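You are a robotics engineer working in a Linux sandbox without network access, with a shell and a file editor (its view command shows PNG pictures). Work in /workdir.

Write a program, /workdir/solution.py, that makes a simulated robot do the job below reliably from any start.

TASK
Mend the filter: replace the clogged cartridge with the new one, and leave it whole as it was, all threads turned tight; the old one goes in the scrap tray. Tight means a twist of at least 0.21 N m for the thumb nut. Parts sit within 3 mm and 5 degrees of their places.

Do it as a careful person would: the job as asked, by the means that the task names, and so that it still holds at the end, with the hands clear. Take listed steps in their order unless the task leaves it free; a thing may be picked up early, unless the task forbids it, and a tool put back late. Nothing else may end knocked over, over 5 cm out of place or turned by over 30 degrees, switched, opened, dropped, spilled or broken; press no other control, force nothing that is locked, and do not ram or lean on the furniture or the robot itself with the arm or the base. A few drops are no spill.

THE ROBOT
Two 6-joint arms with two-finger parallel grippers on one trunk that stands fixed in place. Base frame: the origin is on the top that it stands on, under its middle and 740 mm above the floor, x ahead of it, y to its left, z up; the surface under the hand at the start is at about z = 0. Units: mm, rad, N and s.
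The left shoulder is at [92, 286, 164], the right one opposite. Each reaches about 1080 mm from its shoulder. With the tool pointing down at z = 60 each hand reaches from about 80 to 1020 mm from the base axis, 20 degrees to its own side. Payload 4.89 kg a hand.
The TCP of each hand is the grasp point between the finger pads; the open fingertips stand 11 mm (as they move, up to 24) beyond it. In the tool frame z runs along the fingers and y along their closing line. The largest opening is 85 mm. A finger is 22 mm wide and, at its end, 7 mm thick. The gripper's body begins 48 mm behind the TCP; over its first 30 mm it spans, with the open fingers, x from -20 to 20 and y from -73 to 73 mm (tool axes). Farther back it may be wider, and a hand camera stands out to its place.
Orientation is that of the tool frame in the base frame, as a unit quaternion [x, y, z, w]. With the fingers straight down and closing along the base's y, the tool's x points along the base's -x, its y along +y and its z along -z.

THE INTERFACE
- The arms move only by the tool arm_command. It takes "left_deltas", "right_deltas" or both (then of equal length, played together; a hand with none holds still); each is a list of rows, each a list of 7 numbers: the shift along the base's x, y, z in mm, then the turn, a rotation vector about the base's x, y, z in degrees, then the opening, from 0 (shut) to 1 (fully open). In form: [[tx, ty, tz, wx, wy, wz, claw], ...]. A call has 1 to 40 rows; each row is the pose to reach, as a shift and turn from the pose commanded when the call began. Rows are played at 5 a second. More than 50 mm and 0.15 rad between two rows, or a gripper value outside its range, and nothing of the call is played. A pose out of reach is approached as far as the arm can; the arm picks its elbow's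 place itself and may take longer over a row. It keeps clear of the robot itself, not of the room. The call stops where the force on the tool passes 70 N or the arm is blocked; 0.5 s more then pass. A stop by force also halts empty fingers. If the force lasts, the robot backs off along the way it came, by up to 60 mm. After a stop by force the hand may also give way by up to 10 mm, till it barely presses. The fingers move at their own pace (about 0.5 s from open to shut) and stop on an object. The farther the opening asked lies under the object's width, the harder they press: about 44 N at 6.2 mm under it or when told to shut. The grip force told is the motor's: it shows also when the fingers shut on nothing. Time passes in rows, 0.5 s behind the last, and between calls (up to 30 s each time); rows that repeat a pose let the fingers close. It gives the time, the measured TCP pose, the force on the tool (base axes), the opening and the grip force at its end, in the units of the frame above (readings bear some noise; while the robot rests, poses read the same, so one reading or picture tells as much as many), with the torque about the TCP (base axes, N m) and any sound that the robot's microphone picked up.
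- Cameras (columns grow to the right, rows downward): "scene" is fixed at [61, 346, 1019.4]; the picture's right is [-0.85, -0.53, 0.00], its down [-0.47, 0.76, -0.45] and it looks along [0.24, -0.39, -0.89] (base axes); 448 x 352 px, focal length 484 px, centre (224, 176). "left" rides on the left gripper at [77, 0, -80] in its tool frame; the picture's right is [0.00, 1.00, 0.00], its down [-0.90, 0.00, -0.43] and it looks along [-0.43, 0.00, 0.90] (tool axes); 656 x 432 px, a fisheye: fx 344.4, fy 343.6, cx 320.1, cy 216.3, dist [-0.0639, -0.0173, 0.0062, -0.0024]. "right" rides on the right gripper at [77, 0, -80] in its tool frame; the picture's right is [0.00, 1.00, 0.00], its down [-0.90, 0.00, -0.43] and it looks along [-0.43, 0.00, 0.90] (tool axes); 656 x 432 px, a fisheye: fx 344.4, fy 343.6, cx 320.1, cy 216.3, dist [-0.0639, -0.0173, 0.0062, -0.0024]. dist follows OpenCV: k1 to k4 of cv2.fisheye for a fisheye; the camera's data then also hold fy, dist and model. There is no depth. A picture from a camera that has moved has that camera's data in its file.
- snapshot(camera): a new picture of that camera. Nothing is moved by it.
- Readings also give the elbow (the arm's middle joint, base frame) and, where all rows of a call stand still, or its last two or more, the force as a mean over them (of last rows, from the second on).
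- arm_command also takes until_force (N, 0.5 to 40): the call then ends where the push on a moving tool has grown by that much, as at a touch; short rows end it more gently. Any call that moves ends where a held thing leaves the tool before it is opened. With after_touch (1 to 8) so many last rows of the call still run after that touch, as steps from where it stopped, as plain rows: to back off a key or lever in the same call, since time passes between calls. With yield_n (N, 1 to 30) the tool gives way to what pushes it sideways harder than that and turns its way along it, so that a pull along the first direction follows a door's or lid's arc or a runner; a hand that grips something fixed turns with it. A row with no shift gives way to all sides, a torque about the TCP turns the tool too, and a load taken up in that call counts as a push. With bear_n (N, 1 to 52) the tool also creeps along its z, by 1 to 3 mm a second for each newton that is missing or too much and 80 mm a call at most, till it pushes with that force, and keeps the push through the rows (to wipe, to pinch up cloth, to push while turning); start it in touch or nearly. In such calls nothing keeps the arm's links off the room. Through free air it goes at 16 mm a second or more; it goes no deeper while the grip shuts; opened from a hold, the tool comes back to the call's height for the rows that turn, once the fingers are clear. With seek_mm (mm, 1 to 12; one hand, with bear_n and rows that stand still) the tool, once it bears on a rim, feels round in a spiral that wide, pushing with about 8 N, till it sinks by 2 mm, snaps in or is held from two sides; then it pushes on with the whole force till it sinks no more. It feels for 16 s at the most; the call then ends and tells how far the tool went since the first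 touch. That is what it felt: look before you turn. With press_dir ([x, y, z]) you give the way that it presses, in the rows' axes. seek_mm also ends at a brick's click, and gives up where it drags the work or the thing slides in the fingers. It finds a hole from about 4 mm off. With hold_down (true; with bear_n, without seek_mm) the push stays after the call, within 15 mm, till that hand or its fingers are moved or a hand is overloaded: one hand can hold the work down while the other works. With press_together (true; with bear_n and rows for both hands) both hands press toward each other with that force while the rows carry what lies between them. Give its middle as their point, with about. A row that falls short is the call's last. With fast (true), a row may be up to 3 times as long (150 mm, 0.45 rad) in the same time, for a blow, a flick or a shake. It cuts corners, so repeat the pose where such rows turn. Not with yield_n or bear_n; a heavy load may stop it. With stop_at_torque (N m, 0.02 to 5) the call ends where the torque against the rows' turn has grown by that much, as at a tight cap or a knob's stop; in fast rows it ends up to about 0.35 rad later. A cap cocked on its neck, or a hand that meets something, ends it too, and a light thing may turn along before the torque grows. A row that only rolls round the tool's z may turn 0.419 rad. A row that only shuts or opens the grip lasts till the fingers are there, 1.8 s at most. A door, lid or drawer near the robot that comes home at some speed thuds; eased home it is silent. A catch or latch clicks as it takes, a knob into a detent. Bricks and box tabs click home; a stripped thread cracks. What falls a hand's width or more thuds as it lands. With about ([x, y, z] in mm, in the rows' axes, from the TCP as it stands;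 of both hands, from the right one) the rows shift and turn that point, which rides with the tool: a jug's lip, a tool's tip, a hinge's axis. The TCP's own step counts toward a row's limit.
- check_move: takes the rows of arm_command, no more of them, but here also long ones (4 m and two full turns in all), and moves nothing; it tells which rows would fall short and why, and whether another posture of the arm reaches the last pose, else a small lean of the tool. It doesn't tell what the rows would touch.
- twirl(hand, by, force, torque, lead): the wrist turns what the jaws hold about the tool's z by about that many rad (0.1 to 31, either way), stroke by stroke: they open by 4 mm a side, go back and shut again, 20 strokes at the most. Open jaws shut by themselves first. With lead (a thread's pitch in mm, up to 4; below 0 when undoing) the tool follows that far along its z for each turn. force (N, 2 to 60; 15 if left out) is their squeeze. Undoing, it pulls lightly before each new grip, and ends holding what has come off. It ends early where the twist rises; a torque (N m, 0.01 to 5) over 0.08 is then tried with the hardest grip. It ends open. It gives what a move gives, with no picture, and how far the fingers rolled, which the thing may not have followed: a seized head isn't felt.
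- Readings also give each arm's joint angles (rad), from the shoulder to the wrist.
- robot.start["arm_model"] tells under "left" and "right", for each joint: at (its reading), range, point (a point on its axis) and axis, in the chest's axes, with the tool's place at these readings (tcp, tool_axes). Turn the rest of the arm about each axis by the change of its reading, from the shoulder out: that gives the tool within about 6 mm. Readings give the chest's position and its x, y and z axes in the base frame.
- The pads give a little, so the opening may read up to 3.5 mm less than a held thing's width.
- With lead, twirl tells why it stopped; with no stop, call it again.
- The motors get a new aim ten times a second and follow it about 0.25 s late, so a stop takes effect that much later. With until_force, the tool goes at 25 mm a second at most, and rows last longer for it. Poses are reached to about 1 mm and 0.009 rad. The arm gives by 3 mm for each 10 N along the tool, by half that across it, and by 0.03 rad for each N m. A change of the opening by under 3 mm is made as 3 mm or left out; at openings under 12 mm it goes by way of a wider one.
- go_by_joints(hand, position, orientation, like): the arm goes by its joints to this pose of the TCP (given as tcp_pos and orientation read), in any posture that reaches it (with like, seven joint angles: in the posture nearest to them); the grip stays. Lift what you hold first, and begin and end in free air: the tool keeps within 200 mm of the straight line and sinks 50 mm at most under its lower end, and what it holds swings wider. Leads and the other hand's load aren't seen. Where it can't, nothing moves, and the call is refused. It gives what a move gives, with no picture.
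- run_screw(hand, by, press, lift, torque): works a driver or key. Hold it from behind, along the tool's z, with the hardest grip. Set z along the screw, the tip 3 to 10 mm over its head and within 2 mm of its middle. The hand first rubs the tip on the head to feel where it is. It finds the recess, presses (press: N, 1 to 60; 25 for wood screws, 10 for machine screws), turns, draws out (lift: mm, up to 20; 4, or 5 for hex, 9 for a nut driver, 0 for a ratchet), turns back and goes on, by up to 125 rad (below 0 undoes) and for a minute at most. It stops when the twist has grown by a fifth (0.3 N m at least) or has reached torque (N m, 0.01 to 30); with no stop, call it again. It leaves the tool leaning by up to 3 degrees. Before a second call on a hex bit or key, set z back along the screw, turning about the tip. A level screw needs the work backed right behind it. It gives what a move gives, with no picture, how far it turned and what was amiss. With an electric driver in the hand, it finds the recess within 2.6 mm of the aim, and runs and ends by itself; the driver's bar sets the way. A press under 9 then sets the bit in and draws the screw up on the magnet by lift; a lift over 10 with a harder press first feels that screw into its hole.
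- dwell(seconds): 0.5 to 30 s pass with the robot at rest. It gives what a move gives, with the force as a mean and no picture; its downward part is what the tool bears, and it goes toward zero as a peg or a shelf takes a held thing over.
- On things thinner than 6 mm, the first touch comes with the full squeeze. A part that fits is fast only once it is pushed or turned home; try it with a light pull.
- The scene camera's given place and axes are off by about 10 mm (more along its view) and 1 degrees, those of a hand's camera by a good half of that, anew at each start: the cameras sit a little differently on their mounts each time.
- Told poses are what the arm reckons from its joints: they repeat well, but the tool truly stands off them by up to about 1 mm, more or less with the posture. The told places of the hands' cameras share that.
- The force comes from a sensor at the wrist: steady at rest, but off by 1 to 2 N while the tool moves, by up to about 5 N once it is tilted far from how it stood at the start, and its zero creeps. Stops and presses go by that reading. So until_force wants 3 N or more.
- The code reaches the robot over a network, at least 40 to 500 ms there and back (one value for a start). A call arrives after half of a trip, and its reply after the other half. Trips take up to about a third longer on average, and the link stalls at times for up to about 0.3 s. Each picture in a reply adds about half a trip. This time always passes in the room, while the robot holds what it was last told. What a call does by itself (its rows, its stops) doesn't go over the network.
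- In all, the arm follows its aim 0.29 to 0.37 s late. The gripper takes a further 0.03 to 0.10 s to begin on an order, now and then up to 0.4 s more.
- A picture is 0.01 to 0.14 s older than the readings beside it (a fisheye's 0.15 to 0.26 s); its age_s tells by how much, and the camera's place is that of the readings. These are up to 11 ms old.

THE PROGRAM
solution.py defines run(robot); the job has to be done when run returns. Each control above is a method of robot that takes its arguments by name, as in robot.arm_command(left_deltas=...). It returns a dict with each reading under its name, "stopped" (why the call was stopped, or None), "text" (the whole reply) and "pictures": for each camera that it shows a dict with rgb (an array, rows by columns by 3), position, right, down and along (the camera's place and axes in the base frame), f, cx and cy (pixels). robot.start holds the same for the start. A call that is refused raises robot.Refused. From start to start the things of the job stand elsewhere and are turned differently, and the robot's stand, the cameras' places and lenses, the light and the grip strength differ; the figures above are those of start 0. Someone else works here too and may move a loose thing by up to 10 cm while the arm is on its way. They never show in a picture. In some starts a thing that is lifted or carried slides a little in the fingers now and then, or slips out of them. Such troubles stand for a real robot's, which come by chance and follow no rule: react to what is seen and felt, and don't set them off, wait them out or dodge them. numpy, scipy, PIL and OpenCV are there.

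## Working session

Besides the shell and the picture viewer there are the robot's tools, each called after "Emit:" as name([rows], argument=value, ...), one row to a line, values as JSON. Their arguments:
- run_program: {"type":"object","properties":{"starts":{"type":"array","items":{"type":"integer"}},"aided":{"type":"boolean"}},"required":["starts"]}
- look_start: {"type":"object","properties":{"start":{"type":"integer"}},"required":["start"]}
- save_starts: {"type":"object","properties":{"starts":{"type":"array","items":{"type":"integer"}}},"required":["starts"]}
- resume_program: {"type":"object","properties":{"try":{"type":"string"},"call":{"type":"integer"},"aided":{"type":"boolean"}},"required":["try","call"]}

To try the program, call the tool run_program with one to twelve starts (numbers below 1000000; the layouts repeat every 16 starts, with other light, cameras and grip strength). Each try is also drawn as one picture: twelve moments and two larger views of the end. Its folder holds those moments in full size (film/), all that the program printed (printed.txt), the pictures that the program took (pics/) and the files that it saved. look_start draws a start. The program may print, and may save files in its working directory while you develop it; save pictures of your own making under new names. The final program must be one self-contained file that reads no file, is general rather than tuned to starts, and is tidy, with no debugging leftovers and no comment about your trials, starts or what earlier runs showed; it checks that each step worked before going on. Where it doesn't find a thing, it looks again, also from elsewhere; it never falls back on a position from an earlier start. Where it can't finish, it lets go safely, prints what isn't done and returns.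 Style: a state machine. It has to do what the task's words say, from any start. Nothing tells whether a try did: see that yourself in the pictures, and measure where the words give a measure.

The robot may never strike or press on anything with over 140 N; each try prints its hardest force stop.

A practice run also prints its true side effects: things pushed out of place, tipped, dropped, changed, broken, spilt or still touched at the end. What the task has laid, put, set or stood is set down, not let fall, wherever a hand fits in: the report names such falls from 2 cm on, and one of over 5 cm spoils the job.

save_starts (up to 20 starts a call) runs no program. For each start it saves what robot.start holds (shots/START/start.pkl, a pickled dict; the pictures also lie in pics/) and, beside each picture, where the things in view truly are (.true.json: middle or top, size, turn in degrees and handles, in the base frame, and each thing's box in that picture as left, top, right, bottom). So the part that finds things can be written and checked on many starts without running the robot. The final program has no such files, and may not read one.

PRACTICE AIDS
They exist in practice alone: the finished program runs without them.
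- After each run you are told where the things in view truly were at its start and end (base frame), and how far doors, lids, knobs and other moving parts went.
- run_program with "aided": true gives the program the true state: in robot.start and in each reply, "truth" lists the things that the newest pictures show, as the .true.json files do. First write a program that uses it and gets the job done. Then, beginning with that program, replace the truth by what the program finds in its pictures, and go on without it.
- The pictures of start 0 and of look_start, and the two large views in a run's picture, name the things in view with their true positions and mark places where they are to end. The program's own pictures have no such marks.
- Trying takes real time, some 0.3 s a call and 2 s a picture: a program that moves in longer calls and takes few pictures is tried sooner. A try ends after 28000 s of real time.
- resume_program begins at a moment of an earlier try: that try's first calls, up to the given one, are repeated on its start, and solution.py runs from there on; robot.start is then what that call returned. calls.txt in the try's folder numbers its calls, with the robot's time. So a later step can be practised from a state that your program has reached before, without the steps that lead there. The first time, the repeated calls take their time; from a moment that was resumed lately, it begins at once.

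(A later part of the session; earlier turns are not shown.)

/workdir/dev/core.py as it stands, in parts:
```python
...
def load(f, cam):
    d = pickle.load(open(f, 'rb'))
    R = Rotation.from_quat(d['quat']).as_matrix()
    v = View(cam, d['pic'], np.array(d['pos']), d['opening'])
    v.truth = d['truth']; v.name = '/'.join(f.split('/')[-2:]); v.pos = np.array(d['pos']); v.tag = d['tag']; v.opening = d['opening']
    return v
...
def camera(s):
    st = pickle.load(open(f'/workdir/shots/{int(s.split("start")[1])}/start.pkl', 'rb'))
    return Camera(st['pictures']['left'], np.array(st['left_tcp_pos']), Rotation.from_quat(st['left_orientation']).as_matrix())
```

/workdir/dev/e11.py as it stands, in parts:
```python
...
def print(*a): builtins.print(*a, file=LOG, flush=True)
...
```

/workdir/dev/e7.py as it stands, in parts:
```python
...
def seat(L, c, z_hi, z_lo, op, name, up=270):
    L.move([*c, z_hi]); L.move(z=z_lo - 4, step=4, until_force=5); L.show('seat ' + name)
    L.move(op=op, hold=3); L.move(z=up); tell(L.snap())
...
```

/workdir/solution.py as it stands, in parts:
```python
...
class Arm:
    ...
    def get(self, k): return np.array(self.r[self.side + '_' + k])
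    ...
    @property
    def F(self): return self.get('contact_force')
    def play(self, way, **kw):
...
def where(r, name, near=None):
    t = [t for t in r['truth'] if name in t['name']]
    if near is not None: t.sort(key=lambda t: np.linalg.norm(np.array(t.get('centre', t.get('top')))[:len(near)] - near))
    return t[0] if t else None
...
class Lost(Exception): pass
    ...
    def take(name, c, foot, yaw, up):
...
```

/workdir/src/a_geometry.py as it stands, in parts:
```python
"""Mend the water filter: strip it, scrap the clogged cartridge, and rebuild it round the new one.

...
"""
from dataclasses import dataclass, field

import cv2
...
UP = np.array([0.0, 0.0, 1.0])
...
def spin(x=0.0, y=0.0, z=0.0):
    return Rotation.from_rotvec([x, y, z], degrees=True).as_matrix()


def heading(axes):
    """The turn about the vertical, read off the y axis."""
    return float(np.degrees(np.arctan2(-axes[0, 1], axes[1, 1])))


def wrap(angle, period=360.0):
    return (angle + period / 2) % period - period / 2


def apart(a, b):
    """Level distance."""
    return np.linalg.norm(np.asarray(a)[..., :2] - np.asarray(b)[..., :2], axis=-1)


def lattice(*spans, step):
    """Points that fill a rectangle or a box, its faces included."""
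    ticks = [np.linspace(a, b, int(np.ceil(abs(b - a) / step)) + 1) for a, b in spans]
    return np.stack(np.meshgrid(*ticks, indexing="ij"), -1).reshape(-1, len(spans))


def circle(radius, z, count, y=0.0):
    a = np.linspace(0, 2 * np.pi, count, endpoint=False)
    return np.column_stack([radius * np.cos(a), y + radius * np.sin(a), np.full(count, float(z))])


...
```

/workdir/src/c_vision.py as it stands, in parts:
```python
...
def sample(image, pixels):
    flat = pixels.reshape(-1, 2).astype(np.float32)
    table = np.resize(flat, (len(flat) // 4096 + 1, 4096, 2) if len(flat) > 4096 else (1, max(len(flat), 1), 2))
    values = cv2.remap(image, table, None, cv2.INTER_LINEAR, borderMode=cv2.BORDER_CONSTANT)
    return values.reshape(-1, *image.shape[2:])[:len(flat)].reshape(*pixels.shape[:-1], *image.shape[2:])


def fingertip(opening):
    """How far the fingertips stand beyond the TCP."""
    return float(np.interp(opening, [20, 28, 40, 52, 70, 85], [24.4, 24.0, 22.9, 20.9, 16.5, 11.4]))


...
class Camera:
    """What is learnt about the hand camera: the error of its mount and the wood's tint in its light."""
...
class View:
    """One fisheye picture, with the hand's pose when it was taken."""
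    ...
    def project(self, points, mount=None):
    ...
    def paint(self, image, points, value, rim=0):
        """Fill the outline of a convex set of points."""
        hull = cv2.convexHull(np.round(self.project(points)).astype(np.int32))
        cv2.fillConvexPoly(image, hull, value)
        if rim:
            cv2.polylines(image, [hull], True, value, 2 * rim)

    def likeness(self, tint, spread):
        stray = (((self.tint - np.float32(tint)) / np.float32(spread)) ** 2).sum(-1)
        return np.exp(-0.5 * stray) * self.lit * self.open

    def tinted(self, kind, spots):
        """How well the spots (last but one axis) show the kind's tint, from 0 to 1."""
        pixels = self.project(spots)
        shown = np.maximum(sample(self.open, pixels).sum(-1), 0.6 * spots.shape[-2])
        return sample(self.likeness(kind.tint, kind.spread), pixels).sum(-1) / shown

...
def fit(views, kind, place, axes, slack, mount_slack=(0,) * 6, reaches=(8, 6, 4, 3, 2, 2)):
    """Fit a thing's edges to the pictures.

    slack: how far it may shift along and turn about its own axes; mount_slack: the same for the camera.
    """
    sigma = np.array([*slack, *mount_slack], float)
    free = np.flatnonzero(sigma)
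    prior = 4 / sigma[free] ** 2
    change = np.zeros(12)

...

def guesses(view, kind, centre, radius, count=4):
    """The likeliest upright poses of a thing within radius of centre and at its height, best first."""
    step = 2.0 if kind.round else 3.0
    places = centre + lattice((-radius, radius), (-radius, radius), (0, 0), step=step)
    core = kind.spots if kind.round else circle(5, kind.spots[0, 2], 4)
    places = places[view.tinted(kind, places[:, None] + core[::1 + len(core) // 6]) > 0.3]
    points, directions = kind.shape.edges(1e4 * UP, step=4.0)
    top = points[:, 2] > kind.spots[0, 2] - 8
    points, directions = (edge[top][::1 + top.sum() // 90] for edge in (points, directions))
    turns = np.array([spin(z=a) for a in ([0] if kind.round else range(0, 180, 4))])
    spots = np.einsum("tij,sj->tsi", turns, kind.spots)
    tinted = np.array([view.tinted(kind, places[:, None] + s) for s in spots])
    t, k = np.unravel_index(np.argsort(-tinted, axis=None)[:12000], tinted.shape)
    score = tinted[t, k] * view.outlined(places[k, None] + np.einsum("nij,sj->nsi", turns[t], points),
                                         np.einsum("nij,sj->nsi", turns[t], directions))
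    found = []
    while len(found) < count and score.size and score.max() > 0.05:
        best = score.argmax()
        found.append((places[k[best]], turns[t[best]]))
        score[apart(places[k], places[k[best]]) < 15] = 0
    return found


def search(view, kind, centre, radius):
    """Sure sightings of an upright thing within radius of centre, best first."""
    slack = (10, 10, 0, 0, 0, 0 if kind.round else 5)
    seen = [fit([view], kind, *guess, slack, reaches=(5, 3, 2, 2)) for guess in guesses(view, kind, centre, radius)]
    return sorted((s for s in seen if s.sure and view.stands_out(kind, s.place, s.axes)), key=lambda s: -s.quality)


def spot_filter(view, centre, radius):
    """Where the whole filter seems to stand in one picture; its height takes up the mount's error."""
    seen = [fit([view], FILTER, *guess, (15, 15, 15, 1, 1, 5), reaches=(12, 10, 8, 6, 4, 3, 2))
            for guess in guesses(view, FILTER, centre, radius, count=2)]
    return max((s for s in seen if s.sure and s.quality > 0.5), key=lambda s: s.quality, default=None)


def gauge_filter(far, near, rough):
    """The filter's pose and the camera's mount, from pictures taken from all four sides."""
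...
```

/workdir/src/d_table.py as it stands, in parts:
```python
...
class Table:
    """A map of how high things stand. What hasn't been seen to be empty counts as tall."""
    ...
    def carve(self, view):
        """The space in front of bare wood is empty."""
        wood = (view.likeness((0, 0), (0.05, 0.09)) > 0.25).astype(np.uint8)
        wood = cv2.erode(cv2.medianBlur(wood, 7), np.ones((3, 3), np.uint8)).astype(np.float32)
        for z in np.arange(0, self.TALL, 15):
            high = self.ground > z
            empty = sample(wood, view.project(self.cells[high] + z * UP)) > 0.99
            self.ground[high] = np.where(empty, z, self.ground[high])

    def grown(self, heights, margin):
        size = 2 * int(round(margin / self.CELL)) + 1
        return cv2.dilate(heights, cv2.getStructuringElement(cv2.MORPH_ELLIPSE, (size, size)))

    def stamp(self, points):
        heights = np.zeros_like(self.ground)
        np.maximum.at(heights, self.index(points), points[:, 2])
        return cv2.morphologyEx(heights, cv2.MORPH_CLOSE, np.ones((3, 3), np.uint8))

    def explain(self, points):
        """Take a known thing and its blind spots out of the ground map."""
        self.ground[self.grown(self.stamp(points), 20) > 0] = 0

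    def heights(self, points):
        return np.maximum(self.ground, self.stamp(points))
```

```bash
cd /workdir && for s in 12 8 14; do grep -E '^(tight|screw.*stopped|stroke)' runs/013_start$s/log.txt | cut -c1-175; echo; done | head -90; tail -30 runs/013_start12/calls.txt | cut -c1-200
```

```text
stroke t 32.9 cmd [310.  157.  213.9] 140 err [ 0.3 -0.4 -2.8] [ 0.1 -0.  -0.1] F [ 0.5  0.4 -8.6] M [-0.17  0.01  0.03] open 27.5 gf 43.7 
stroke t 41.9 cmd [310.  157.  214.8] 140 err [ 0.1 -0.3 -2.6] [ 0.  -0.3 -0.1] F [ 0.5  0.2 -6.9] M [-0.07 -0.05 -0.01] open 27.5 gf 43.9 
stroke t 51.2 cmd [310.  157.  215.7] 140 err [ 0.2 -0.3 -2.8] [ 0.1 -0.  -0. ] F [ 0.8  0.2 -6. ] M [-0.09 -0.03  0.  ] open 27.5 gf 44.5 
stroke t 60.2 cmd [310.  157.  216.7] 140 err [ 0.3 -0.2 -3.1] [ 0.1 -0.  -0. ] F [ 0.9  0.6 -5.8] M [-0.15  0.   -0.01] open 27.5 gf 43.7 
stroke t 69.2 cmd [310.  157.  217.6] 140 err [ 0.2 -0.1 -2.7] [0.  0.1 0.1] F [ 0.2  0.4 -5.5] M [-0.11 -0.04  0.01] open 27.5 gf 43.8 
stroke t 78.2 cmd [310.  157.  218.5] 140 err [-0.1  0.  -2.5] [ 0.1 -0.  -0. ] F [ 0.3 -0.3 -6.2] M [-0.01 -0.04 -0.01] open 27.2 gf 44.0 
stroke t 87.2 cmd [310.  157.  219.4] 140 err [-0.1 -0.1 -0.4] [-0.  -0.1 -0. ] F [ 0.1  0.6 -0.6] M [-0.08  0.01  0.01] open 27.2 gf 44.3 
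stroke t 113.9 cmd [310.   33.  213.9] 125 err [-0.1  0.  -2.7] [-0.1 -0.1  0.2] F [ 0.3  0.7 -6.3] M [-0.2  -0.04  0.02] open 28.1 gf 43.4 
stroke t 122.9 cmd [310.   33.  214.8] 125 err [ 0.  -0.2 -2.3] [-0.2 -0.  -0.1] F [ 0.1  0.2 -5.9] M [-0.08 -0.02  0.02] open 28.1 gf 43.5 
stroke t 131.9 cmd [310.   33.  215.7] 125 err [ 0.  -0.2 -2.6] [-0.  -0.  -0.1] F [ 0.8  0.2 -9.3] M [-0.1  -0.01  0.  ] open 28.1 gf 44.0 
stroke t 140.8 cmd [310.   33.  216.7] 125 err [-0.1 -0.1 -2.5] [-0.1  0.1 -0.1] F [ 0.4  0.  -5.8] M [-0.06 -0.01  0.  ] open 27.5 gf 43.4 
stroke t 149.8 cmd [310.   33.  217.6] 125 err [ 0.  -0.4 -3.1] [-0.1 -0.1  0. ] F [ 0.6  0.2 -5.6] M [-0.09 -0.06  0.  ] open 28.1 gf 44.0 
stroke t 158.8 cmd [310.   33.  218.5] 125 err [ 0.  -0.3 -2.5] [-0.  -0.3 -0.1] F [ 0.6  0.4 -5.8] M [-0.1  -0.01  0.  ] open 27.5 gf 43.1 
stroke t 167.8 cmd [310.   33.  219.4] 125 err [ 0.1 -0.2 -0.7] [-0.1 -0.1  0.2] F [ 0.5  0.6 -0.5] M [-0.08  0.06  0.01] open 27.5 gf 44.1 
screw t 505.4 cmd [310.   32.9 210.1] -70 err [0. 0. 0.] [0. 0. 0.] F [0.5 1.1 0.7] M [-0.15 -0.01 -0.46] open 28.1 gf 43.6 stopped in row 11 (left hand): the torque grew by t
tight t 506.8 cmd [310.   32.9 210.1] -73 err [0. 0. 0.] [-0.1 -0.1  2.7] F [1.  0.9 0.1] M [-0.05  0.04  0.29] open 27.5 gf 44.0 
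tight t 508.2 cmd [310.   32.9 210.1] -76 err [-0.1  0.   0. ] [-0.1 -0.3  2.5] F [0.8 1.1 0.6] M [-0.14  0.1   0.21] open 27.5 gf 44.0 
tight t 509.6 cmd [310.   32.9 210.1] -79 err [-0.1  0.  -0.1] [-0.1 -0.2  2.3] F [0.6 0.7 0.6] M [-0.02 -0.12  0.1 ] open 27.2 gf 42.8 
tight t 510.9 cmd [310.   32.9 210.1] -82 err [-0.1  0.1 -0.1] [-0.2 -0.2  2.5] F [1.  1.  0.7] M [-0.12  0.33  0.28] open 27.2 gf 44.1 
tight t 512.3 cmd [310.   32.9 210.1] -85 err [-0.1  0.1 -0.1] [-0.1 -0.3  3. ] F [-0.1  1.2  2. ] M [-0.03  0.22  0.41] open 27.2 gf 43.7 
screw t 600.4 cmd [310.3 156.6 210.1] -57 err [0. 0. 0.] [0. 0. 0.] F [1.1 1.4 0.4] M [-0.19  0.1  -0.56] open 27.5 gf 43.2 stopped in row 11 (left hand): the torque grew by t
tight t 601.7 cmd [310.3 156.6 210.1] -60 err [ 0.1 -0.1  0. ] [-0.2 -0.1  2. ] F [0.8 1.1 1. ] M [-0.18  0.2   0.09] open 27.5 gf 43.7 
tight t 603.1 cmd [310.3 156.6 210.1] -63 err [ 0.1 -0.1  0. ] [-0.2 -0.3  2.4] F [0.7 0.8 0.8] M [-0.3   0.27  0.1 ] open 27.2 gf 43.9 
tight t 604.5 cmd [310.3 156.6 210.1] -66 err [ 0.1 -0.1  0. ] [-0.3 -0.2  2.7] F [-0.6  0.7  1.1] M [-0.24  0.11  0.25] open 27.2 gf 44.3 
tight t 605.8 cmd [310.3 156.6 210.1] -69 err [0. 0. 0.] [-0.3 -0.2  2.8] F [1.2 0.  0.3] M [-0.1  -0.01  0.62] open 27.2 gf 44.0 

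stroke t 31.3 cmd [310.  157.  213.9] 140 err [ 0.1 -0.4 -2.3] [ 0.1 -0.1 -0.2] F [ 0.5  0.6 -5.7] M [-0.13 -0.01  0.01] open 27.7 gf 42.6 
stroke t 40.2 cmd [310.  157.  214.8] 140 err [-0.3  0.  -2.5] [0.2 0.2 0.1] F [ 0.8 -0.6 -9.7] M [ 0.01 -0.07 -0.03] open 27.1 gf 42.9 
stroke t 49.1 cmd [310.  157.  215.7] 140 err [ 0.2 -0.2 -2.3] [ 0.2 -0.1  0.2] F [ 0.7  0.1 -5.6] M [-0.06 -0.01  0.  ] open 27.1 gf 43.0 
stroke t 58.0 cmd [310.  157.  216.7] 140 err [ 0.1 -0.4 -2.5] [ 0.1 -0.  -0.1] F [ 1.  -0.2 -9.4] M [-0.04  0.   -0.03] open 27.1 gf 42.1 
stroke t 66.9 cmd [310.  157.  217.6] 140 err [ 0.  -0.3 -2.4] [0.2 0.2 0. ] F [ 1.   0.2 -6.3] M [-0.06  0.05 -0.01] open 27.1 gf 42.7 
stroke t 75.8 cmd [310.  157.  218.5] 140 err [ 0.  -0.1 -2.8] [0.  0.1 0. ] F [ 0.2  0.  -7.1] M [-0.06 -0.07 -0.02] open 27.1 gf 42.7 
stroke t 84.7 cmd [310.  157.  219.4] 140 err [ 0.2 -0.2 -0.3] [ 0.1  0.2 -0.1] F [ 0.5  0.6 -0.9] M [-0.07  0.07 -0.02] open 27.1 gf 43.0 
stroke t 109.2 cmd [310.   33.  213.9] 125 err [ 0.  -0.4 -2.8] [-0.1 -0.1 -0.1] F [ 0.9 -0.2 -5.9] M [-0.03  0.    0.02] open 27.7 gf 42.5 
stroke t 118.1 cmd [310.   33.  214.8] 125 err [-0.1 -0.2 -2.6] [ 0.2 -0.1 -0.1] F [ 0.7 -0.2 -6.1] M [ 0.   -0.06  0.01] open 27.7 gf 42.9 
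stroke t 127.0 cmd [310.   33.  215.7] 125 err [ 0.1 -0.4 -2.4] [ 0.   0.3 -0. ] F [ 0.5  0.3 -5.9] M [-0.09 -0.08 -0.01] open 27.7 gf 42.9 
stroke t 135.9 cmd [310.   33.  216.7] 125 err [-0.1 -0.4 -2.4] [ 0.3 -0.  -0. ] F [ 0.6  0.2 -5.9] M [-0.07 -0.03  0.01] open 27.7 gf 42.8 
stroke t 144.8 cmd [310.   33.  217.6] 125 err [-0.1 -0.3 -2.9] [0.1 0.1 0.2] F [ 0.2  0.1 -6.1] M [-0.07 -0.08  0.  ] open 27.7 gf 42.7 
stroke t 153.7 cmd [310.   33.  218.5] 125 err [-0.1 -0.3 -2.9] [ 0.3 -0.   0.1] F [ 0.7 -0.7 -6.5] M [ 0.06 -0.01 -0.01] open 27.7 gf 42.9 
stroke t 162.6 cmd [310.   33.  219.4] 125 err [-0.2 -0.1 -0. ] [-0.1  0.1  0.1] F [-0.1 -0.3 -0.7] M [ 0.06 -0.01 -0.01] open 27.7 gf 42.5 
screw t 540.9 cmd [309.8  33.4 209.8] -69 err [0. 0. 0.] [0. 0. 0.] F [-0.2  0.2  0.9] M [-0.02  0.02 -0.45] open 27.7 gf 42.4 stopped in row 11 (left hand): the torque grew b
tight t 542.2 cmd [309.8  33.4 209.8] -72 err [ 0.  -0.1  0. ] [0.1 0.1 1.5] F [0.  0.8 0.8] M [-0.14  0.19  0.06] open 27.7 gf 43.1 
tight t 543.5 cmd [309.8  33.4 209.8] -75 err [ 0.  -0.1  0. ] [0.1 0.1 1.2] F [0.9 0.  1. ] M [0.05 0.07 0.02] open 27.7 gf 43.5 
tight t 544.7 cmd [309.8  33.4 209.8] -78 err [ 0.  -0.1  0. ] [0.2 0.  1.3] F [ 0.  -0.2  0.4] M [ 0.04 -0.02  0.12] open 27.1 gf 42.8 
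tight t 546.0 cmd [309.8  33.4 209.8] -81 err [ 0.  -0.1  0. ] [ 0.1 -0.1  1.7] F [ 1.1 -0.3  0. ] M [-0.08  0.08  0.35] open 27.1 gf 42.8 
tight t 547.3 cmd [309.8  33.4 209.8] -84 err [0. 0. 0.] [0.2 0.  2.1] F [-0.5  0.6  2.3] M [0.05 0.13 0.42] open 27.1 gf 43.1 
screw t 631.0 cmd [310.  156.6 210.1] -58 err [0. 0. 0.] [0. 0. 0.] F [0.9 0.7 1.8] M [-0.1   0.29 -0.08] open 27.7 gf 42.8 stopped in row 11 (left hand): the torque grew by t
tight t 632.3 cmd [310.  156.6 210.1] -61 err [0. 0. 0.] [-0.1  0.1  1. ] F [0.1 0.8 1. ] M [-0.17  0.08  0.06] open 27.1 gf 42.2 
tight t 633.6 cmd [310.  156.6 210.1] -64 err [0. 0. 0.] [-0.1  0.1  0.8] F [ 0.7 -0.2  1. ] M [-0.08  0.13  0.05] open 27.1 gf 42.7 
tight t 634.9 cmd [310.  156.6 210.1] -67 err [0. 0. 0.] [0. 0. 1.] F [ 0.5 -0.3  0.6] M [0.1  0.01 0.1 ] open 27.1 gf 42.5 
tight t 636.2 cmd [310.  156.6 210.1] -70 err [0. 0. 0.] [0. 0. 1.] F [0.1 0.  0.9] M [-0.12  0.07  0.12] open 27.1 gf 42.9 
tight t 637.5 cmd [310.  156.6 210.1] -73 err [-0.1  0.2 -0.3] [0. 0. 1.] F [0.2 0.7 1.2] M [-0.12  0.17  0.2 ] open 27.1 gf 42.8 
tight t 638.8 cmd [310.  156.6 210.1] -76 err [-0.1  0.2 -0.3] [0.2 0.  1.3] F [-0.6 -0.2  0.9] M [-0.03 -0.04  0.19] open 26.7 gf 42.8 
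tight t 640.1 cmd [310.  156.6 210.1] -79 err [-0.1  0.3 -0.3] [0.1 0.1 1.3] F [-1.7  0.8  2.7] M [-0.04 -0.08  0.23] open 27.1 gf 42.5 
tight t 641.4 cmd [310.  156.6 210.1] -82 err [-0.1  0.3 -0.3] [ 0.1 -0.1  1.5] F [1.7 0.4 0.8] M [-0.13  0.17  0.36] open 27.1 gf 43.0 
tight t 642.7 cmd [310.  156.6 210.1] -85 err [-0.1  0.4 -0.3] [ 0.1 -0.1  1.3] F [-1.1  0.8  1.7] M [-0.06 -0.15  0.31] open 27.1 gf 43.0 
tight t 644.0 cmd [310.  156.6 210.1] -88 err [-0.1  0.5 -0.3] [ 0.  -0.2  1.6] F [-0.2  0.1  2.3] M [0.1  0.33 0.42] open 27.1 gf 43.1 

stroke t 30.0 cmd [310.  207.  213.9] 148 err [ 0.1  0.5 -2.4] [ 0.1  0.1 -0.2] F [ 0.4 -1.1 -5.9] M [0.04 0.05 0.01] open 28.0 gf 40.6 
stroke t 38.9 cmd [310.  207.  214.8] 148 err [ 0.   0.2 -2.5] [0.2 0.2 0.2] F [ 0.4 -0.2 -8.9] M [-0.05 -0.06 -0.01] open 28.0 gf 40.4 
stroke t 47.8 cmd [310.  207.  215.7] 148 err [ 0.4  0.2 -2.2] [ 0.1  0.2 -0.2] F [ 0.8 -0.5 -6.7] M [0.04 0.04 0.  ] open 28.0 gf 40.9 
stroke t 56.7 cmd [310.  207.  216.7] 148 err [ 0.   0.4 -2.8] [ 0.   0.1 -0.2] F [ 0.5 -0.6 -7. ] M [ 0.04 -0.02  0.  ] open 28.0 gf 40.6 
stroke t 65.7 cmd [310.  207.  217.6] 148 err [ 0.3  0.  -2.8] [ 0.1  0.2 -0.2] F [ 0.7 -1.2 -6.8] M [ 0.15 -0.06 -0.01] open 28.0 gf 41.4 
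stroke t 74.6 cmd [310.  207.  218.5] 148 err [-0.2  0.4 -2.6] [ 0.1  0.1 -0.2] F [ 0.8 -0.8 -7.3] M [ 0.05 -0.01 -0.02] open 28.0 gf 40.6 
stroke t 83.5 cmd [310.  207.  219.4] 148 err [ 0.3  0.1 -0.5] [-0.   0.3 -0.1] F [ 0.1 -0.3 -0.2] M [0.06 0.01 0.01] open 28.0 gf 41.2 
stroke t 109.4 cmd [310.   83.  213.9] 130 err [ 0.2 -0.1 -2.7] [ 0.1 -0.2  0.1] F [ 0.4 -0.5 -6.9] M [-0.01 -0.02 -0.01] open 27.3 gf 40.6 
stroke t 118.3 cmd [310.   83.  214.8] 130 err [ 0.3  0.  -2.1] [ 0.2 -0.1  0.1] F [ 0.  -0.4 -6.1] M [ 0.   -0.03 -0.02] open 27.3 gf 40.6 
stroke t 127.2 cmd [310.   83.  215.7] 130 err [ 0.5 -0.1 -2.3] [-0. -0. -0.] F [ 0.5 -0.5 -6.4] M [ 0.06 -0.03 -0.02] open 27.3 gf 41.0 
stroke t 136.1 cmd [310.   83.  216.7] 130 err [ 0.3  0.1 -2.4] [ 0.2  0.2 -0. ] F [ 0.1 -1.4 -6. ] M [ 0.08 -0.01  0.  ] open 27.3 gf 40.9 
stroke t 145.0 cmd [310.   83.  217.6] 130 err [ 0.   0.2 -2.5] [ 0.1 -0.  -0.2] F [-0.7 -1.5 -6. ] M [ 0.19 -0.25 -0.02] open 26.9 gf 40.6 
stroke t 153.9 cmd [310.   83.  218.5] 130 err [ 0.1  0.  -2.5] [ 0.2  0.2 -0. ] F [ 0.9 -1.  -7.9] M [ 0.05  0.01 -0.02] open 26.9 gf 40.8 
stroke t 162.8 cmd [310.   83.  219.4] 130 err [ 0.2  0.3 -0.1] [ 0.2  0.2 -0. ] F [-0.1 -0.2 -1.2] M [ 0.03 -0.04 -0.02] open 26.9 gf 40.5 
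screw t 479.6 cmd [310.5  83.2 210.6] -70 err [0. 0. 0.] [0. 0. 0.] F [ 0.2 -0.1 -0.3] M [ 0.03 -0.02 -0.2 ] open 27.3 gf 40.5 stopped in row 11 (left hand): the torque grew b
tight t 480.9 cmd [310.5  83.2 210.6] -73 err [0. 0. 0.] [-0.1 -0.2  3.3] F [-0.1 -0.2 -0.3] M [ 0.1  -0.1   0.09] open 27.3 gf 41.2 
tight t 482.2 cmd [310.5  83.2 210.6] -76 err [ 0.  -0.1  0. ] [-0.1 -0.1  3.4] F [ 0.  -1.3 -0.3] M [ 0.21 -0.1   0.15] open 27.3 gf 40.5 
tight t 483.5 cmd [310.5  83.2 210.6] -79 err [0. 0. 0.] [-0.1 -0.1  3.3] F [ 0.2 -0.7 -0.5] M [ 0.03 -0.03  0.26] open 26.9 gf 40.5 
tight t 484.8 cmd [310.5  83.2 210.6] -82 err [ 0.   0.  -0.1] [-0.1 -0.1  3.6] F [0.  0.2 0.1] M [-0.06  0.12  0.3 ] open 27.3 gf 40.8 
tight t 486.1 cmd [310.5  83.2 210.6] -85 err [ 0.   0.  -0.1] [-0.1 -0.1  3.8] F [ 0.2 -0.3 -0.3] M [-0.01  0.08  0.39] open 27.3 gf 41.0 
screw t 571.1 cmd [310.6 206.8 210.2] -51 err [0. 0. 0.] [0. 0. 0.] F [ 2.5 -0.2 -0.4] M [ 0.05  0.03 -0.13] open 27.3 gf 40.5 stopped in row 11 (left hand): the torque grew b
tight t 572.5 cmd [310.6 206.8 210.2] -54 err [0. 0. 0.] [ 0.2 -0.2  4.1] F [ 0.4 -0.1  0.1] M [ 0.16  0.03 -0.02] open 27.3 gf 40.8 
tight t 573.8 cmd [310.6 206.8 210.2] -57 err [0. 0. 0.] [ 0.  -0.2  4.2] F [0.2 0.5 0.5] M [-0.14  0.13  0.17] open 27.3 gf 40.8 
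tight t 575.1 cmd [310.6 206.8 210.2] -60 err [0. 0. 0.] [ 0.1 -0.2  4.2] F [ 0.1 -0.9 -0.5] M [ 0.09 -0.1   0.05] open 27.3 gf 40.1 
tight t 576.4 cmd [310.6 206.8 210.2] -63 err [-0.1  0.  -0.1] [ 0.  -0.2  4.4] F [ 0.4  0.  -0.9] M [ 0.11 -0.13  0.14] open 26.9 gf 40.6 
tight t 577.7 cmd [310.6 206.8 210.2] -66 err [-0.1  0.  -0.1] [ 0.1 -0.2  4.7] F [ 0.  -0.9 -0.6] M [ 0.08 -0.02  0.2 ] open 26.9 gf 41.2 
tight t 579.0 cmd [310.6 206.8 210.2] -69 err [-0.1  0.  -0.1] [ 0.1 -0.2  4.7] F [-0.4  0.2  0.5] M [-0.11  0.15  0.29] open 27.3 gf 41.1 
tight t 580.3 cmd [310.6 206.8 210.2] -72 err [-0.2  0.1 -0.1] [ 0.  -0.2  4.5] F [-1.1 -0.3  0.2] M [-0.01 -0.06  0.32] open 27.3 gf 40.7 
tight t 581.6 cmd [310.6 206.8 210.2] -75 err [-0.2  0.2 -0.1] [ 0.  -0.2  5. ] F [-1.   0.   1.3] M [0.   0.12 0.47] open 27.3 gf 40.8 

271 527.8 s arm_command
272 530.2 s arm_command
273 532.1 s arm_command
274 533.3 s arm_command
275 533.5 s snapshot
276 535.4 s arm_command
277 537.0 s arm_command
278 538.0 s arm_command
279 541.6 s arm_command
280 545.4 s arm_command
281 550.8 s arm_command
282 554.6 s arm_command
283 560.2 s arm_command
284 563.9 s arm_command
285 569.5 s arm_command
286 573.3 s arm_command
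287 578.9 s arm_command
288 582.7 s arm_command
289 588.2 s arm_command
290 592.0 s arm_command
291 597.6 s arm_command
292 600.4 s arm_command
293 601.7 s arm_command
294 603.1 s arm_command
295 604.5 s arm_command
296 605.8 s arm_command
297 607.4 s arm_command
298 608.8 s arm_command
299 610.4 s arm_command
300 610.5 s snapshot
```

```bash
cd /workdir && python3 - <<'E'
import re,glob,numpy as np
import collections
D=collections.defaultdict(list)
for f in sorted(glob.glob('runs/01[23]_start*/log.txt')):
    L=open(f).read().split('\n'); out=[]
    for a,b in zip(L,L[1:]):
        if a.startswith('tight') or a.startswith('screw') and 'stopped' in a:
            m=re.search(r'M \[([^\]]*)\]',a); mz=float(m.group(1).split()[2])
            y=re.search(r'yaw (-?[\d.]+)',b)
            if y:
                y=float(y.group(1)); 
                if a.startswith('screw'): out.append('\n   S')
                else: D[int(y//3*3)].append(mz)
                out.append(f'{y:.0f}:{mz:.2f}')
    if out: print(f,' '.join(out))
for k in sorted(D): print(k,len(D[k]),np.mean(D[k]).round(2),np.std(D[k]).round(2))
E
ls runs/013_start12; cat runs/013_start12/printed.txt
```

```text
runs/013_start10/log.txt 
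   S -92:-0.39 -91:0.25 -91:0.37 
   S -96:-0.06 -96:0.51
runs/013_start11/log.txt 
   S -86:-0.41 -86:0.21 -87:0.43 
   S -100:-0.16 -100:0.55
runs/013_start12/log.txt 
   S -96:-0.46 -95:0.29 -96:0.21 -96:0.10 -96:0.28 -96:0.41 
   S -107:-0.56 -107:0.09 -107:0.10 -108:0.25 -108:0.62
runs/013_start14/log.txt 
   S -86:-0.20 -86:0.09 -88:0.15 -91:0.26 -93:0.30 -95:0.39 
   S -96:-0.13 -95:-0.02 -98:0.17 -101:0.05 -104:0.14 -106:0.20 -108:0.29 -110:0.32 -112:0.47
runs/013_start15/log.txt 
   S -100:-0.52 -100:0.02 -100:0.14 -101:0.32 -101:0.50 
   S -93:-0.12 -95:0.18 -98:0.00 -100:0.05 -103:0.14 -105:0.23 -107:0.24 -109:0.37
runs/013_start8/log.txt 
   S -93:-0.45 -93:0.06 -93:0.02 -93:0.12 -93:0.35 -93:0.42 
   S -78:-0.08 -78:0.06 -80:0.05 -83:0.10 -85:0.12 -87:0.20 -89:0.19 -92:0.23 -94:0.36 -96:0.31 -98:0.42
runs/013_start9/log.txt 
   S -98:-0.49 -98:0.15 -98:-0.06 -98:0.12 -98:0.38 
   S -100:0.00 -100:0.47
-114 1 0.47 0.0
-111 2 0.34 0.02
-108 7 0.26 0.16
-105 3 0.17 0.04
-102 8 0.26 0.21
-99 7 0.17 0.17
-96 11 0.27 0.14
-93 10 0.24 0.13
-90 2 0.17 0.02
-87 5 0.21 0.12
-84 1 0.1 0.0
-81 1 0.05 0.0
-78 1 0.06 0.0
calls.txt
film
film.png
log.txt
pics
printed.txt
shot000_survey.pkl
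shot001_survey.pkl
shot002_survey.pkl
shot003_calib.pkl
shot004_calib.pkl
shot005_calib.pkl
shot006_calib.pkl
shot007_held_nut.pkl
shot008_left_nut.pkl
shot009_held_nut.pkl
shot010_left_nut.pkl
shot011_hover_yoke.pkl
shot012_gripped_yoke.pkl
shot013_held_yoke.pkl
shot014_left_yoke.pkl
shot015_hover_bell.pkl
shot016_gripped_bell.pkl
shot017_held_bell.pkl
shot018_left_bell.pkl
shot019_hover_screen.pkl
shot020_gripped_screen.pkl
shot021_held_screen.pkl
shot022_left_screen.pkl
shot023_hover_cap.pkl
shot024_gripped_cap.pkl
shot025_held_cap.pkl
shot026_left_cap.pkl
shot027_hover_clogged.pkl
shot028_gripped_clogged.pkl
shot029_overtray.pkl
shot030_held_clogged.pkl
shot031_left_clogged.pkl
shot032_hover_newcart.pkl
shot033_gripped_newcart.pkl
shot034_held_newcart.pkl
shot035_left_newcart.pkl
shot036_hover_cap.pkl
shot037_gripped_cap.pkl
shot038_held_cap.pkl
shot039_left_cap.pkl
shot040_hover_screen.pkl
shot041_gripped_screen.pkl
shot042_held_screen.pkl
shot043_left_screen.pkl
shot044_hover_bell.pkl
shot045_gripped_bell.pkl
shot046_held_bell.pkl
shot047_left_bell.pkl
shot048_hover_yoke.pkl
shot049_gripped_yoke.pkl
shot050_held_yoke.pkl
shot051_left_yoke.pkl
shot052_hover_nut.pkl
shot053_gripped_nut.pkl
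shot054_held_nut.pkl
shot055_done.pkl
shot056_hover_nut.pkl
shot057_gripped_nut.pkl
shot058_held_nut.pkl
shot059_done.pkl
solution.py
DONE
```

```bash
cd /workdir && df -h . | tail -1; du -sh runs; ls runs/013_start12/pics | head -8; ls runs/013_start12/pics | wc -l; cat runs/013_start12/pics/$(ls runs/013_start12/pics | grep -v true | grep json | sed -n 5p); echo; head -20 runs/013_start12/calls.txt; grep -h -E "TEXT|STUCK|seek|MOVED" runs/01[23]*/log.txt | cut -c1-600; python3 - <<'E'
import pickle,numpy as np
for s in (0,5,14,15):
    st=pickle.load(open(f'/workdir/shots/{s}/start.pkl','rb'))
    print(s,st['chest position'],st['arm_model']['left']['point'][0],st['arm_model']['right']['point'][0],st['left_tcp_pos'],st['right_tcp_pos'],st['arm_model']['right']['axis'][1],st['arm_model']['right']['axis'][5])
E
```

```text
/dev/vda        252G  2.3G   79G   3% /
856M	runs
000_left.json
000_left.png
000_right.json
000_right.png
000_scene.json
000_scene.png
003_left.json
003_left.png
126
{"position": [152.5, -40.2, 459.4], "right": [-0.0023, 1.0, -0.0004], "down": [0.9022, 0.0023, 0.4311], "along": [0.4311, 0.0007, -0.9022], "f": 344.4, "cx": 320.1, "cy": 216.3, "fy": 343.6, "dist": [-0.0639, -0.0173, 0.0062, -0.0024], "model": "fisheye", "age_s": 0.181}
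1 2.5 s arm_command
2 4.1 s arm_command
3 4.3 s snapshot
4 7.1 s arm_command
5 7.3 s snapshot
6 9.1 s arm_command
7 9.3 s snapshot
8 15.0 s arm_command
9 15.1 s snapshot
10 17.0 s arm_command
11 17.1 s snapshot
12 19.8 s arm_command
13 19.9 s snapshot
14 21.8 s arm_command
15 22.0 s snapshot
16 23.7 s arm_command
17 24.9 s arm_command
18 32.9 s arm_command
19 41.9 s arm_command
20 51.2 s arm_command
STUCK {'name': 'thumb nut', 'centre': [310.0, 33.0, 203.0], 'size': [28.0, 28.0, 13.0], 'yaw': -72.0, 'tilt': 0, 'foot_top_z': [196.0, 210.0]}
REL nut seek t 464.4 tcp [311.3  33.3 216.2] rel [-1.3, -0.3, -19.2] tilt 0 yaw -73.0 open 27.3 34.3 the left tool went since the first touch: [-0.2, 0.1, -0.2] | stopped in row 3 (left hand): it sank and bears again, or is held from two sides; the commanded pose is now the measured one
TEXT 
TEXT stops so far: 1, the hardest at 70 N | stopped in row 6 (left hand): the force on the tool passed its limit at 70 N (the readings are from after the stop); the commanded pose is now the measured one
STUCK {'name': 'red end cap', 'centre': [190.0, 160.0, 22.0], 'size': [48.0, 48.0, 21.0], 'yaw': -136.0, 'tilt': 1, 'foot_top_z': [11.0, 33.0]}
REL cap seek t 313.1 tcp [190.5 160.6  44.2] rel [0.5, -0.6, -22.2] tilt 1 yaw -136.0 open 22.0 46.9 the left tool went since the first touch: [0.6, 0.4, 0.0]
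STUCK {'name': 'red end cap', 'centre': [191.0, 160.0, 22.0], 'size': [48.0, 48.0, 21.0], 'yaw': -136.0, 'tilt': 3, 'foot_top_z': [10.0, 34.0]}
REL cap seek t 332.1 tcp [190.4 161.1  43.7] rel [-0.4, -0.1, -21.7] tilt 3 yaw -136.0 open 22.0 47.5 the left tool went since the first touch: [-0.4, 0.7, 0.1]
STUCK {'name': 'red end cap', 'centre': [191.0, 161.0, 22.0], 'size': [48.0, 48.0, 21.0], 'yaw': -136.0, 'tilt': 3, 'foot_top_z': [10.0, 34.0]}
REL cap seek t 351.1 tcp [190.2 162.6  43.5] rel [-0.2, 0.4, -21.5] tilt 2 yaw -136.0 open 22.0 47.1 the left tool went since the first touch: [-0.6, 0.7, 0.1]
TEXT stopped in row 5 (left hand): the held thing left the tool; the commanded pose is now the measured one
STUCK {'name': 'red end cap', 'centre': [190.0, 160.0, 22.0], 'size': [48.0, 48.0, 21.0], 'yaw': -135.0, 'tilt': 1, 'foot_top_z': [11.0, 33.0]}
REL cap seek t 270.8 tcp [191.  159.3  44.3] rel [0.0, -0.3, -22.3] tilt 1 yaw -135.0 open 22.1 42.8 the left tool went since the first touch: [1.2, -0.3, 0.0]
STUCK {'name': 'red end cap', 'centre': [191.0, 159.0, 22.0], 'size': [48.0, 48.0, 21.0], 'yaw': -135.0, 'tilt': 2, 'foot_top_z': [11.0, 34.0]}
REL cap seek t 289.1 tcp [192.5 159.1  44.1] rel [0.5, -0.1, -22.1] tilt 2 yaw -135.0 open 22.1 43.2 the left tool went since the first touch: [1.4, -0.3, 0.1]
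STUCK {'name': 'red end cap', 'centre': [193.0, 159.0, 22.0], 'size': [48.0, 48.0, 21.0], 'yaw': -135.0, 'tilt': 2, 'foot_top_z': [11.0, 34.0]}
REL cap seek t 307.4 tcp [193.2 158.9  44.1] rel [-0.2, 0.1, -22.1] tilt 2 yaw -136.0 open 22.1 42.7 the left tool went since the first touch: [1.0, -0.1, 0.1]
MOVED cap [190. 160.] {'name': 'red end cap', 'centre': [194.0, 162.0, 18.0], 'size': [48.0, 48.0, 21.0], 'yaw': -138.0, 'tilt': 20, 'foot_top_z': [-4.0, 40.0]}
MOVED yoke [190.  70.] {'name': 'yellow yoke', 'centre': [186.0, 72.0, 6.0], 'size': [152.0, 24.0, 12.0], 'yaw': -94.0, 'tilt': 0, 'foot_top_z': [0.0, 12.0]}
0 [0.0, 0.1, 164.0] [60.0, 420.0, 0.0] [60.0, -420.0, 0.0] [493.5, 386.8, 357.6] [466.8, -91.7, 397.8] [-0.4089, 0.9126, 0.0] [-0.9126, -0.4088, -0.0023]
5 [-0.1, -0.2, 164.0] [60.0, 420.0, 0.0] [60.0, -420.0, 0.0] [478.7, 291.3, 450.3] [468.9, -76.9, 444.9] [-0.4302, 0.9027, 0.0] [-0.9027, -0.4302, -0.0004]
14 [-0.1, 0.2, 164.0] [60.0, 420.0, 0.0] [60.0, -420.0, 0.0] [458.3, 381.3, 411.0] [513.5, -282.5, 411.1] [-0.0073, 1.0, 0.0] [-1.0, -0.0073, 0.0002]
15 [0.1, 0.1, 164.0] [60.0, 420.0, 0.0] [60.0, -420.0, 0.0] [512.7, 350.0, 450.8] [513.4, -282.0, 434.0] [-0.009, 1.0, 0.0] [-1.0, -0.009, -0.0007]
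```

```bash
cd /workdir && cat > src/e_hand.py <<'E'
# ---------------------------------------------------------------------------- moving

class Trouble(Exception):
    """Something didn't go as it should."""


@dataclass(frozen=True)
class Pose:
    """The TCP's place, the hand's turn about the vertical and about its closing line, and its opening."""
    place: np.ndarray
    yaw: float = 0.0
    pitch: float = 0.0
    gap: float = 85.0

    @property
    def axes(self):
        return spin(z=self.yaw) @ spin(y=-self.pitch) @ np.diag([-1.0, 1.0, -1.0])

    def but(self, **changes):
        return replace(self, **changes)

    def raised(self, by):
        return self.but(place=self.place + by * UP)

    def at(self, z):
        return self.raised(z - self.place[2])

    def way_to(self, end, step, turn):
        shift, yaw, pitch = end.place - self.place, end.yaw - self.yaw, end.pitch - self.pitch
        count = int(np.ceil(max(1, np.linalg.norm(shift) / step, np.hypot(yaw, pitch) / turn)))
        return [Pose(self.place + s * shift, self.yaw + s * yaw, self.pitch + s * pitch, end.gap)
                for s in np.arange(1, count + 1) / count]


class Hand:
    """One arm, moved by absolute poses."""
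    ROLL = 165.0            # how far the wrist may roll each way
    QUICK_ROLL = 22.0       # a row that only rolls

    def __init__(self, robot, side):
        self.robot, self.side, self.reply = robot, side, robot.start
        model = robot.start["arm_model"][side]
        self.base = np.add(robot.start["chest position"], model["point"][0])
        self.aside = np.subtract(model["tcp"], model["point"][0]) @ model["axis"][1]
        self.aim = Pose(self.tcp)
        self.adrift = np.zeros(3, bool)
        self.adopt()

    def read(self, name):
        return np.array(self.reply[f"{self.side}_{name}"], float)

    @property
    def tcp(self):
        return self.read("tcp_pos")

    @property
    def axes(self):
        return Rotation.from_quat(self.read("orientation")).as_matrix()

    def swing(self, place):
        """The arm's heading with the hand at a place: there the wrist is in the middle of its roll."""
        x, y, _ = place - self.base
        return np.degrees(np.arctan2(y, x) - np.arcsin(np.clip(self.aside / np.hypot(x, y), -1, 1)))

    def unwound(self, pose):
        middle = self.swing(pose.place)
        return pose.but(yaw=middle + wrap(pose.yaw - middle))

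    def adopt(self):
        """Take the measured pose for the commanded one, as the robot does after a stop."""
        self.aim_axes = self.axes
        yaw = heading(self.axes)
        ahead, _, up = spin(z=-yaw) @ self.axes[:, 2]
        self.aim = self.unwound(Pose(self.tcp, yaw, np.degrees(np.arctan2(ahead, -up)), self.aim.gap))

    def way(self, poses, step, turn):
        return [pose for a, b in zip([self.aim, *poses], poses) for pose in a.way_to(b, step, turn)]

    def rows(self, way):
        turns = Rotation.from_matrix([pose.axes @ self.aim_axes.T for pose in way]).as_rotvec(degrees=True)
        rows = [[*(pose.place - self.aim.place), *turn, pose.gap / 85] for pose, turn in zip(way, turns)]
        return {f"{self.side}_deltas": np.array(rows).tolist()}

    def reaches(self, *poses):
        return "fall short" not in self.robot.check_move(**self.rows(self.way(poses, 100, 30)))["text"]

    def move(self, *poses, step=40.0, turn=7.5, rest=0, **guard):
        """Pass through the poses; true if the guard (a force or a torque) ended the move."""
        way = self.way(poses, step, turn) + [poses[-1]] * rest
        for first in range(0, len(way), 40):
            part = way[first:first + 40]
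            self.reply = self.robot.arm_command(**self.rows(part), **guard)
            self.aim, self.aim_axes = part[-1], part[-1].axes
            stop = self.reply["stopped"] or ("out of reach" if "out of reach" in self.reply["text"] else "")
            if "until_force" in guard and "asked" in stop:
                self.aim, self.adrift[2] = self.aim.at(self.tcp[2]), True
                return True
            if stop:
                self.adopt()
                if "asked" in stop:
                    return True
                self.adrift[:] = True
                raise Trouble(stop)
        return False

    def feel_down(self, z):
        """Come straight down, slowly; true at a touch."""
        return self.move(self.aim.at(z), step=8, rest=1, until_force=7)

    def rise(self, z):
        """Go straight up, gently at first, and make good in free air what a stop has left unknown."""
        gentle = self.aim.way_to(self.aim.at(min(z, self.aim.place[2] + 30)), 10, 1)
        self.move(*gentle, self.aim.at(z), step=25, rest=1)
        self.aim = self.aim.but(place=np.where(self.adrift, self.tcp, self.aim.place))
        self.adrift[:] = False

    def set_gap(self, gap):
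        self.move(self.aim.but(gap=gap), rest=2)

    def seek(self):
        """Feel round for the hole that a held thing has just missed."""
        self.reply = self.robot.arm_command(**self.rows([self.aim] * 3), bear_n=8, seek_mm=4)
        self.adopt()
        self.adrift[:] = True

    def grips(self, kind):
        return self.aim.gap == 0 and abs(self.read("opening") - kind.width) < 4

    def twist(self, readings=1):
        """The torque about the vertical, at rest."""
        torques = [self.read("moment")[2]]
        while len(torques) < readings:
            self.move(self.aim)
            torques.append(self.read("moment")[2])
        return float(np.mean(torques))


E
cat > src/f_plan.py <<'E'
# ---------------------------------------------------------------------------- planning

@dataclass(frozen=True)
class Hold:
    """How a thing sits in the fingers."""
    angle: float            # the hand's yaw less the thing's turn
    pitch: float            # the hand's pitch when the thing is upright
    offset: np.ndarray      # the thing's foot in the tool's frame

    @classmethod
    def plain(cls, kind, angle, pitch=0.0):
        pads = 12.0
        return cls(angle, pitch, pads * UP + (pads - kind.grip) * UP @ Pose(UP, 0, pitch).axes)

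    def pose(self, place, turn, gap):
        pose = Pose(place, turn + self.angle, self.pitch, gap)
        return pose.but(place=place - pose.axes @ self.offset)


@dataclass(eq=False)
class Thing:
    name: str
    kind: Kind
    seat: np.ndarray = None         # its place in the filter
    place: np.ndarray = None        # where it was last seen or put
    turn: float = 0.0
    hold: Hold = None

    def __post_init__(self):
        self.hold = Hold.plain(self.kind, 45.0 if self.kind.round else -90.0)

    def cloud(self):
        return self.place + self.kind.shape.cloud @ spin(z=self.turn).T

    def cloud_in_hand(self):
        upright = Pose(UP, self.hold.angle, self.hold.pitch).axes
        return self.hold.offset + self.kind.shape.cloud @ upright

    def note(self, seen):
        self.place = seen.place
        if not self.kind.round:
            self.turn += wrap(heading(seen.axes) - self.turn, 180)


def underside(gap):
    """The fingers, their knuckles, the gripper's body and its camera, seen from below in the tool's frame."""
    half, tip = gap / 2, fingertip(gap)
    plates = [((-11, 11), (half, half + 12), tip), ((-18, 18), (half, half + 28), tip - 36),
              ((-20, 20), (0, 73), -48), ((40, 105), (0, 28), -65)]
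    side = np.vstack([lattice(x, y, (z, z), step=6) for x, y, z in plates])
    return np.vstack([side, side * [1, -1, 1], circle(42, -78, 40)])


class Planner:
    """Chooses poses that keep the hand clear of the given obstacles and of all else on the table."""

    def __init__(self, hand, table, obstacles):
        self.hand, self.table = hand, table
        self.heights = table.heights(obstacles)
        self.layers = [table.grown(self.heights, margin) for margin in (4, 8, 16)]

    def room(self, points):
        """How many of the margins the points keep."""
        index = self.table.index(points)
        return sum((layer[index] < points[:, 2]).all() for layer in self.layers)

    def cruise(self, start, end, load=()):
        """The TCP's height that takes the hand and its load over everything between two poses."""
        body = np.vstack([underside(0), underside(85), *load])
        need = 0.0
        for pose in [start, *start.way_to(end, 16, 10)]:
            points = body @ pose.axes.T
            under = np.maximum(self.layers[-1][self.table.index(pose.place + points)], STUD_TOP)
            need = max(need, (under + 15 - points[:, 2]).max())
        return need

    def in_reach(self, pose, kind):
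        above = STUD_TOP + 15 + kind.grip
        return self.hand.reaches(self.hand.aim.at(max(above, self.hand.aim.place[2])), pose.at(above), pose)

    def roomiest(self, kind, options):
        """Of (hold, place, turn) options, the first with the most room that the arm can take."""
        body, rated = underside(kind.gap), []
        for hold, place, turn in options:
            pose = self.hand.unwound(hold.pose(place, turn, kind.gap))
            if abs(pose.yaw - self.hand.swing(pose.place)) < 150:
                rated.append((self.room(pose.place + body @ pose.axes.T), pose, (hold, place, turn)))
        rated.sort(key=lambda entry: -entry[0])
        return next((option for room, pose, option in rated if room and self.in_reach(pose, kind)), None)

    @staticmethod
    def turns(kind):
        """The turns that make no difference to a thing, least first."""
        return sorted(range(-180, 180, 15 if kind.round else 180), key=abs)

    def grasp(self, thing):
        """A hold for the thing where it stands: from straight above if possible, else leaning."""
        for pitches in ((0,), (20, -20), (35, -35)):
            holds = [Hold.plain(thing.kind, thing.hold.angle + turn, pitch)
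                     for turn in self.turns(thing.kind) for pitch in pitches]
            option = self.roomiest(thing.kind, [(hold, thing.place, thing.turn) for hold in holds])
            if option:
                return option[0]
        return None

    def landing(self, thing, place, turn):
        """The place and turn at which the held thing can be put down there."""
        option = self.roomiest(thing.kind, [(thing.hold, place, turn + more) for more in self.turns(thing.kind)])
        return option and option[1:]

    def wrist(self, pose):
        """The underside of the wrist's three housings."""
        arm = spin(z=self.hand.swing(pose.place))
        return np.vstack([pose.place + arm @ at + circle(55, 190, 24) for at in ([0, 0, 0], [-100, 0, 0], [-100, 130, 0])])

    def parking(self, thing, near):
        """A roomy place and turn on the table, where the thing stays in reach even if it is shifted."""
        table, kind = self.table, thing.kind
        free = table.CELL * cv2.distanceTransform((self.heights == 0).astype(np.uint8), cv2.DIST_L2, 5)
        spots = table.cells[free > 30][::5]
        spots = spots[abs(apart(spots, self.hand.base) - 540) < 190]
        foot = kind.shape.cloud[kind.shape.cloud[:, 2] < 2][::3]
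        turns = np.arange(-180, 180, 15.0)
        clear = np.array([free[table.index(spots[:, None] + foot @ spin(z=turn).T)].min(1) for turn in turns])
        roll = abs(wrap(turns + thing.hold.angle - self.hand.swing(near)))
        merit = np.minimum(clear, 55) - 0.08 * apart(spots, near) - 0.02 * roll[:, None]
        merit[(clear < 12) | (roll[:, None] > 100)] = -np.inf
        body = underside(kind.gap)
        for t, k in zip(*np.unravel_index(np.argsort(-merit, axis=None)[:20000], merit.shape)):
            if np.isinf(merit[t, k]):
                continue
            pose = self.hand.unwound(thing.hold.pose(spots[k], turns[t], kind.gap))
            if self.room(np.vstack([pose.place + body @ pose.axes.T, self.wrist(pose)])) == len(self.layers):
                if self.in_reach(pose, kind):
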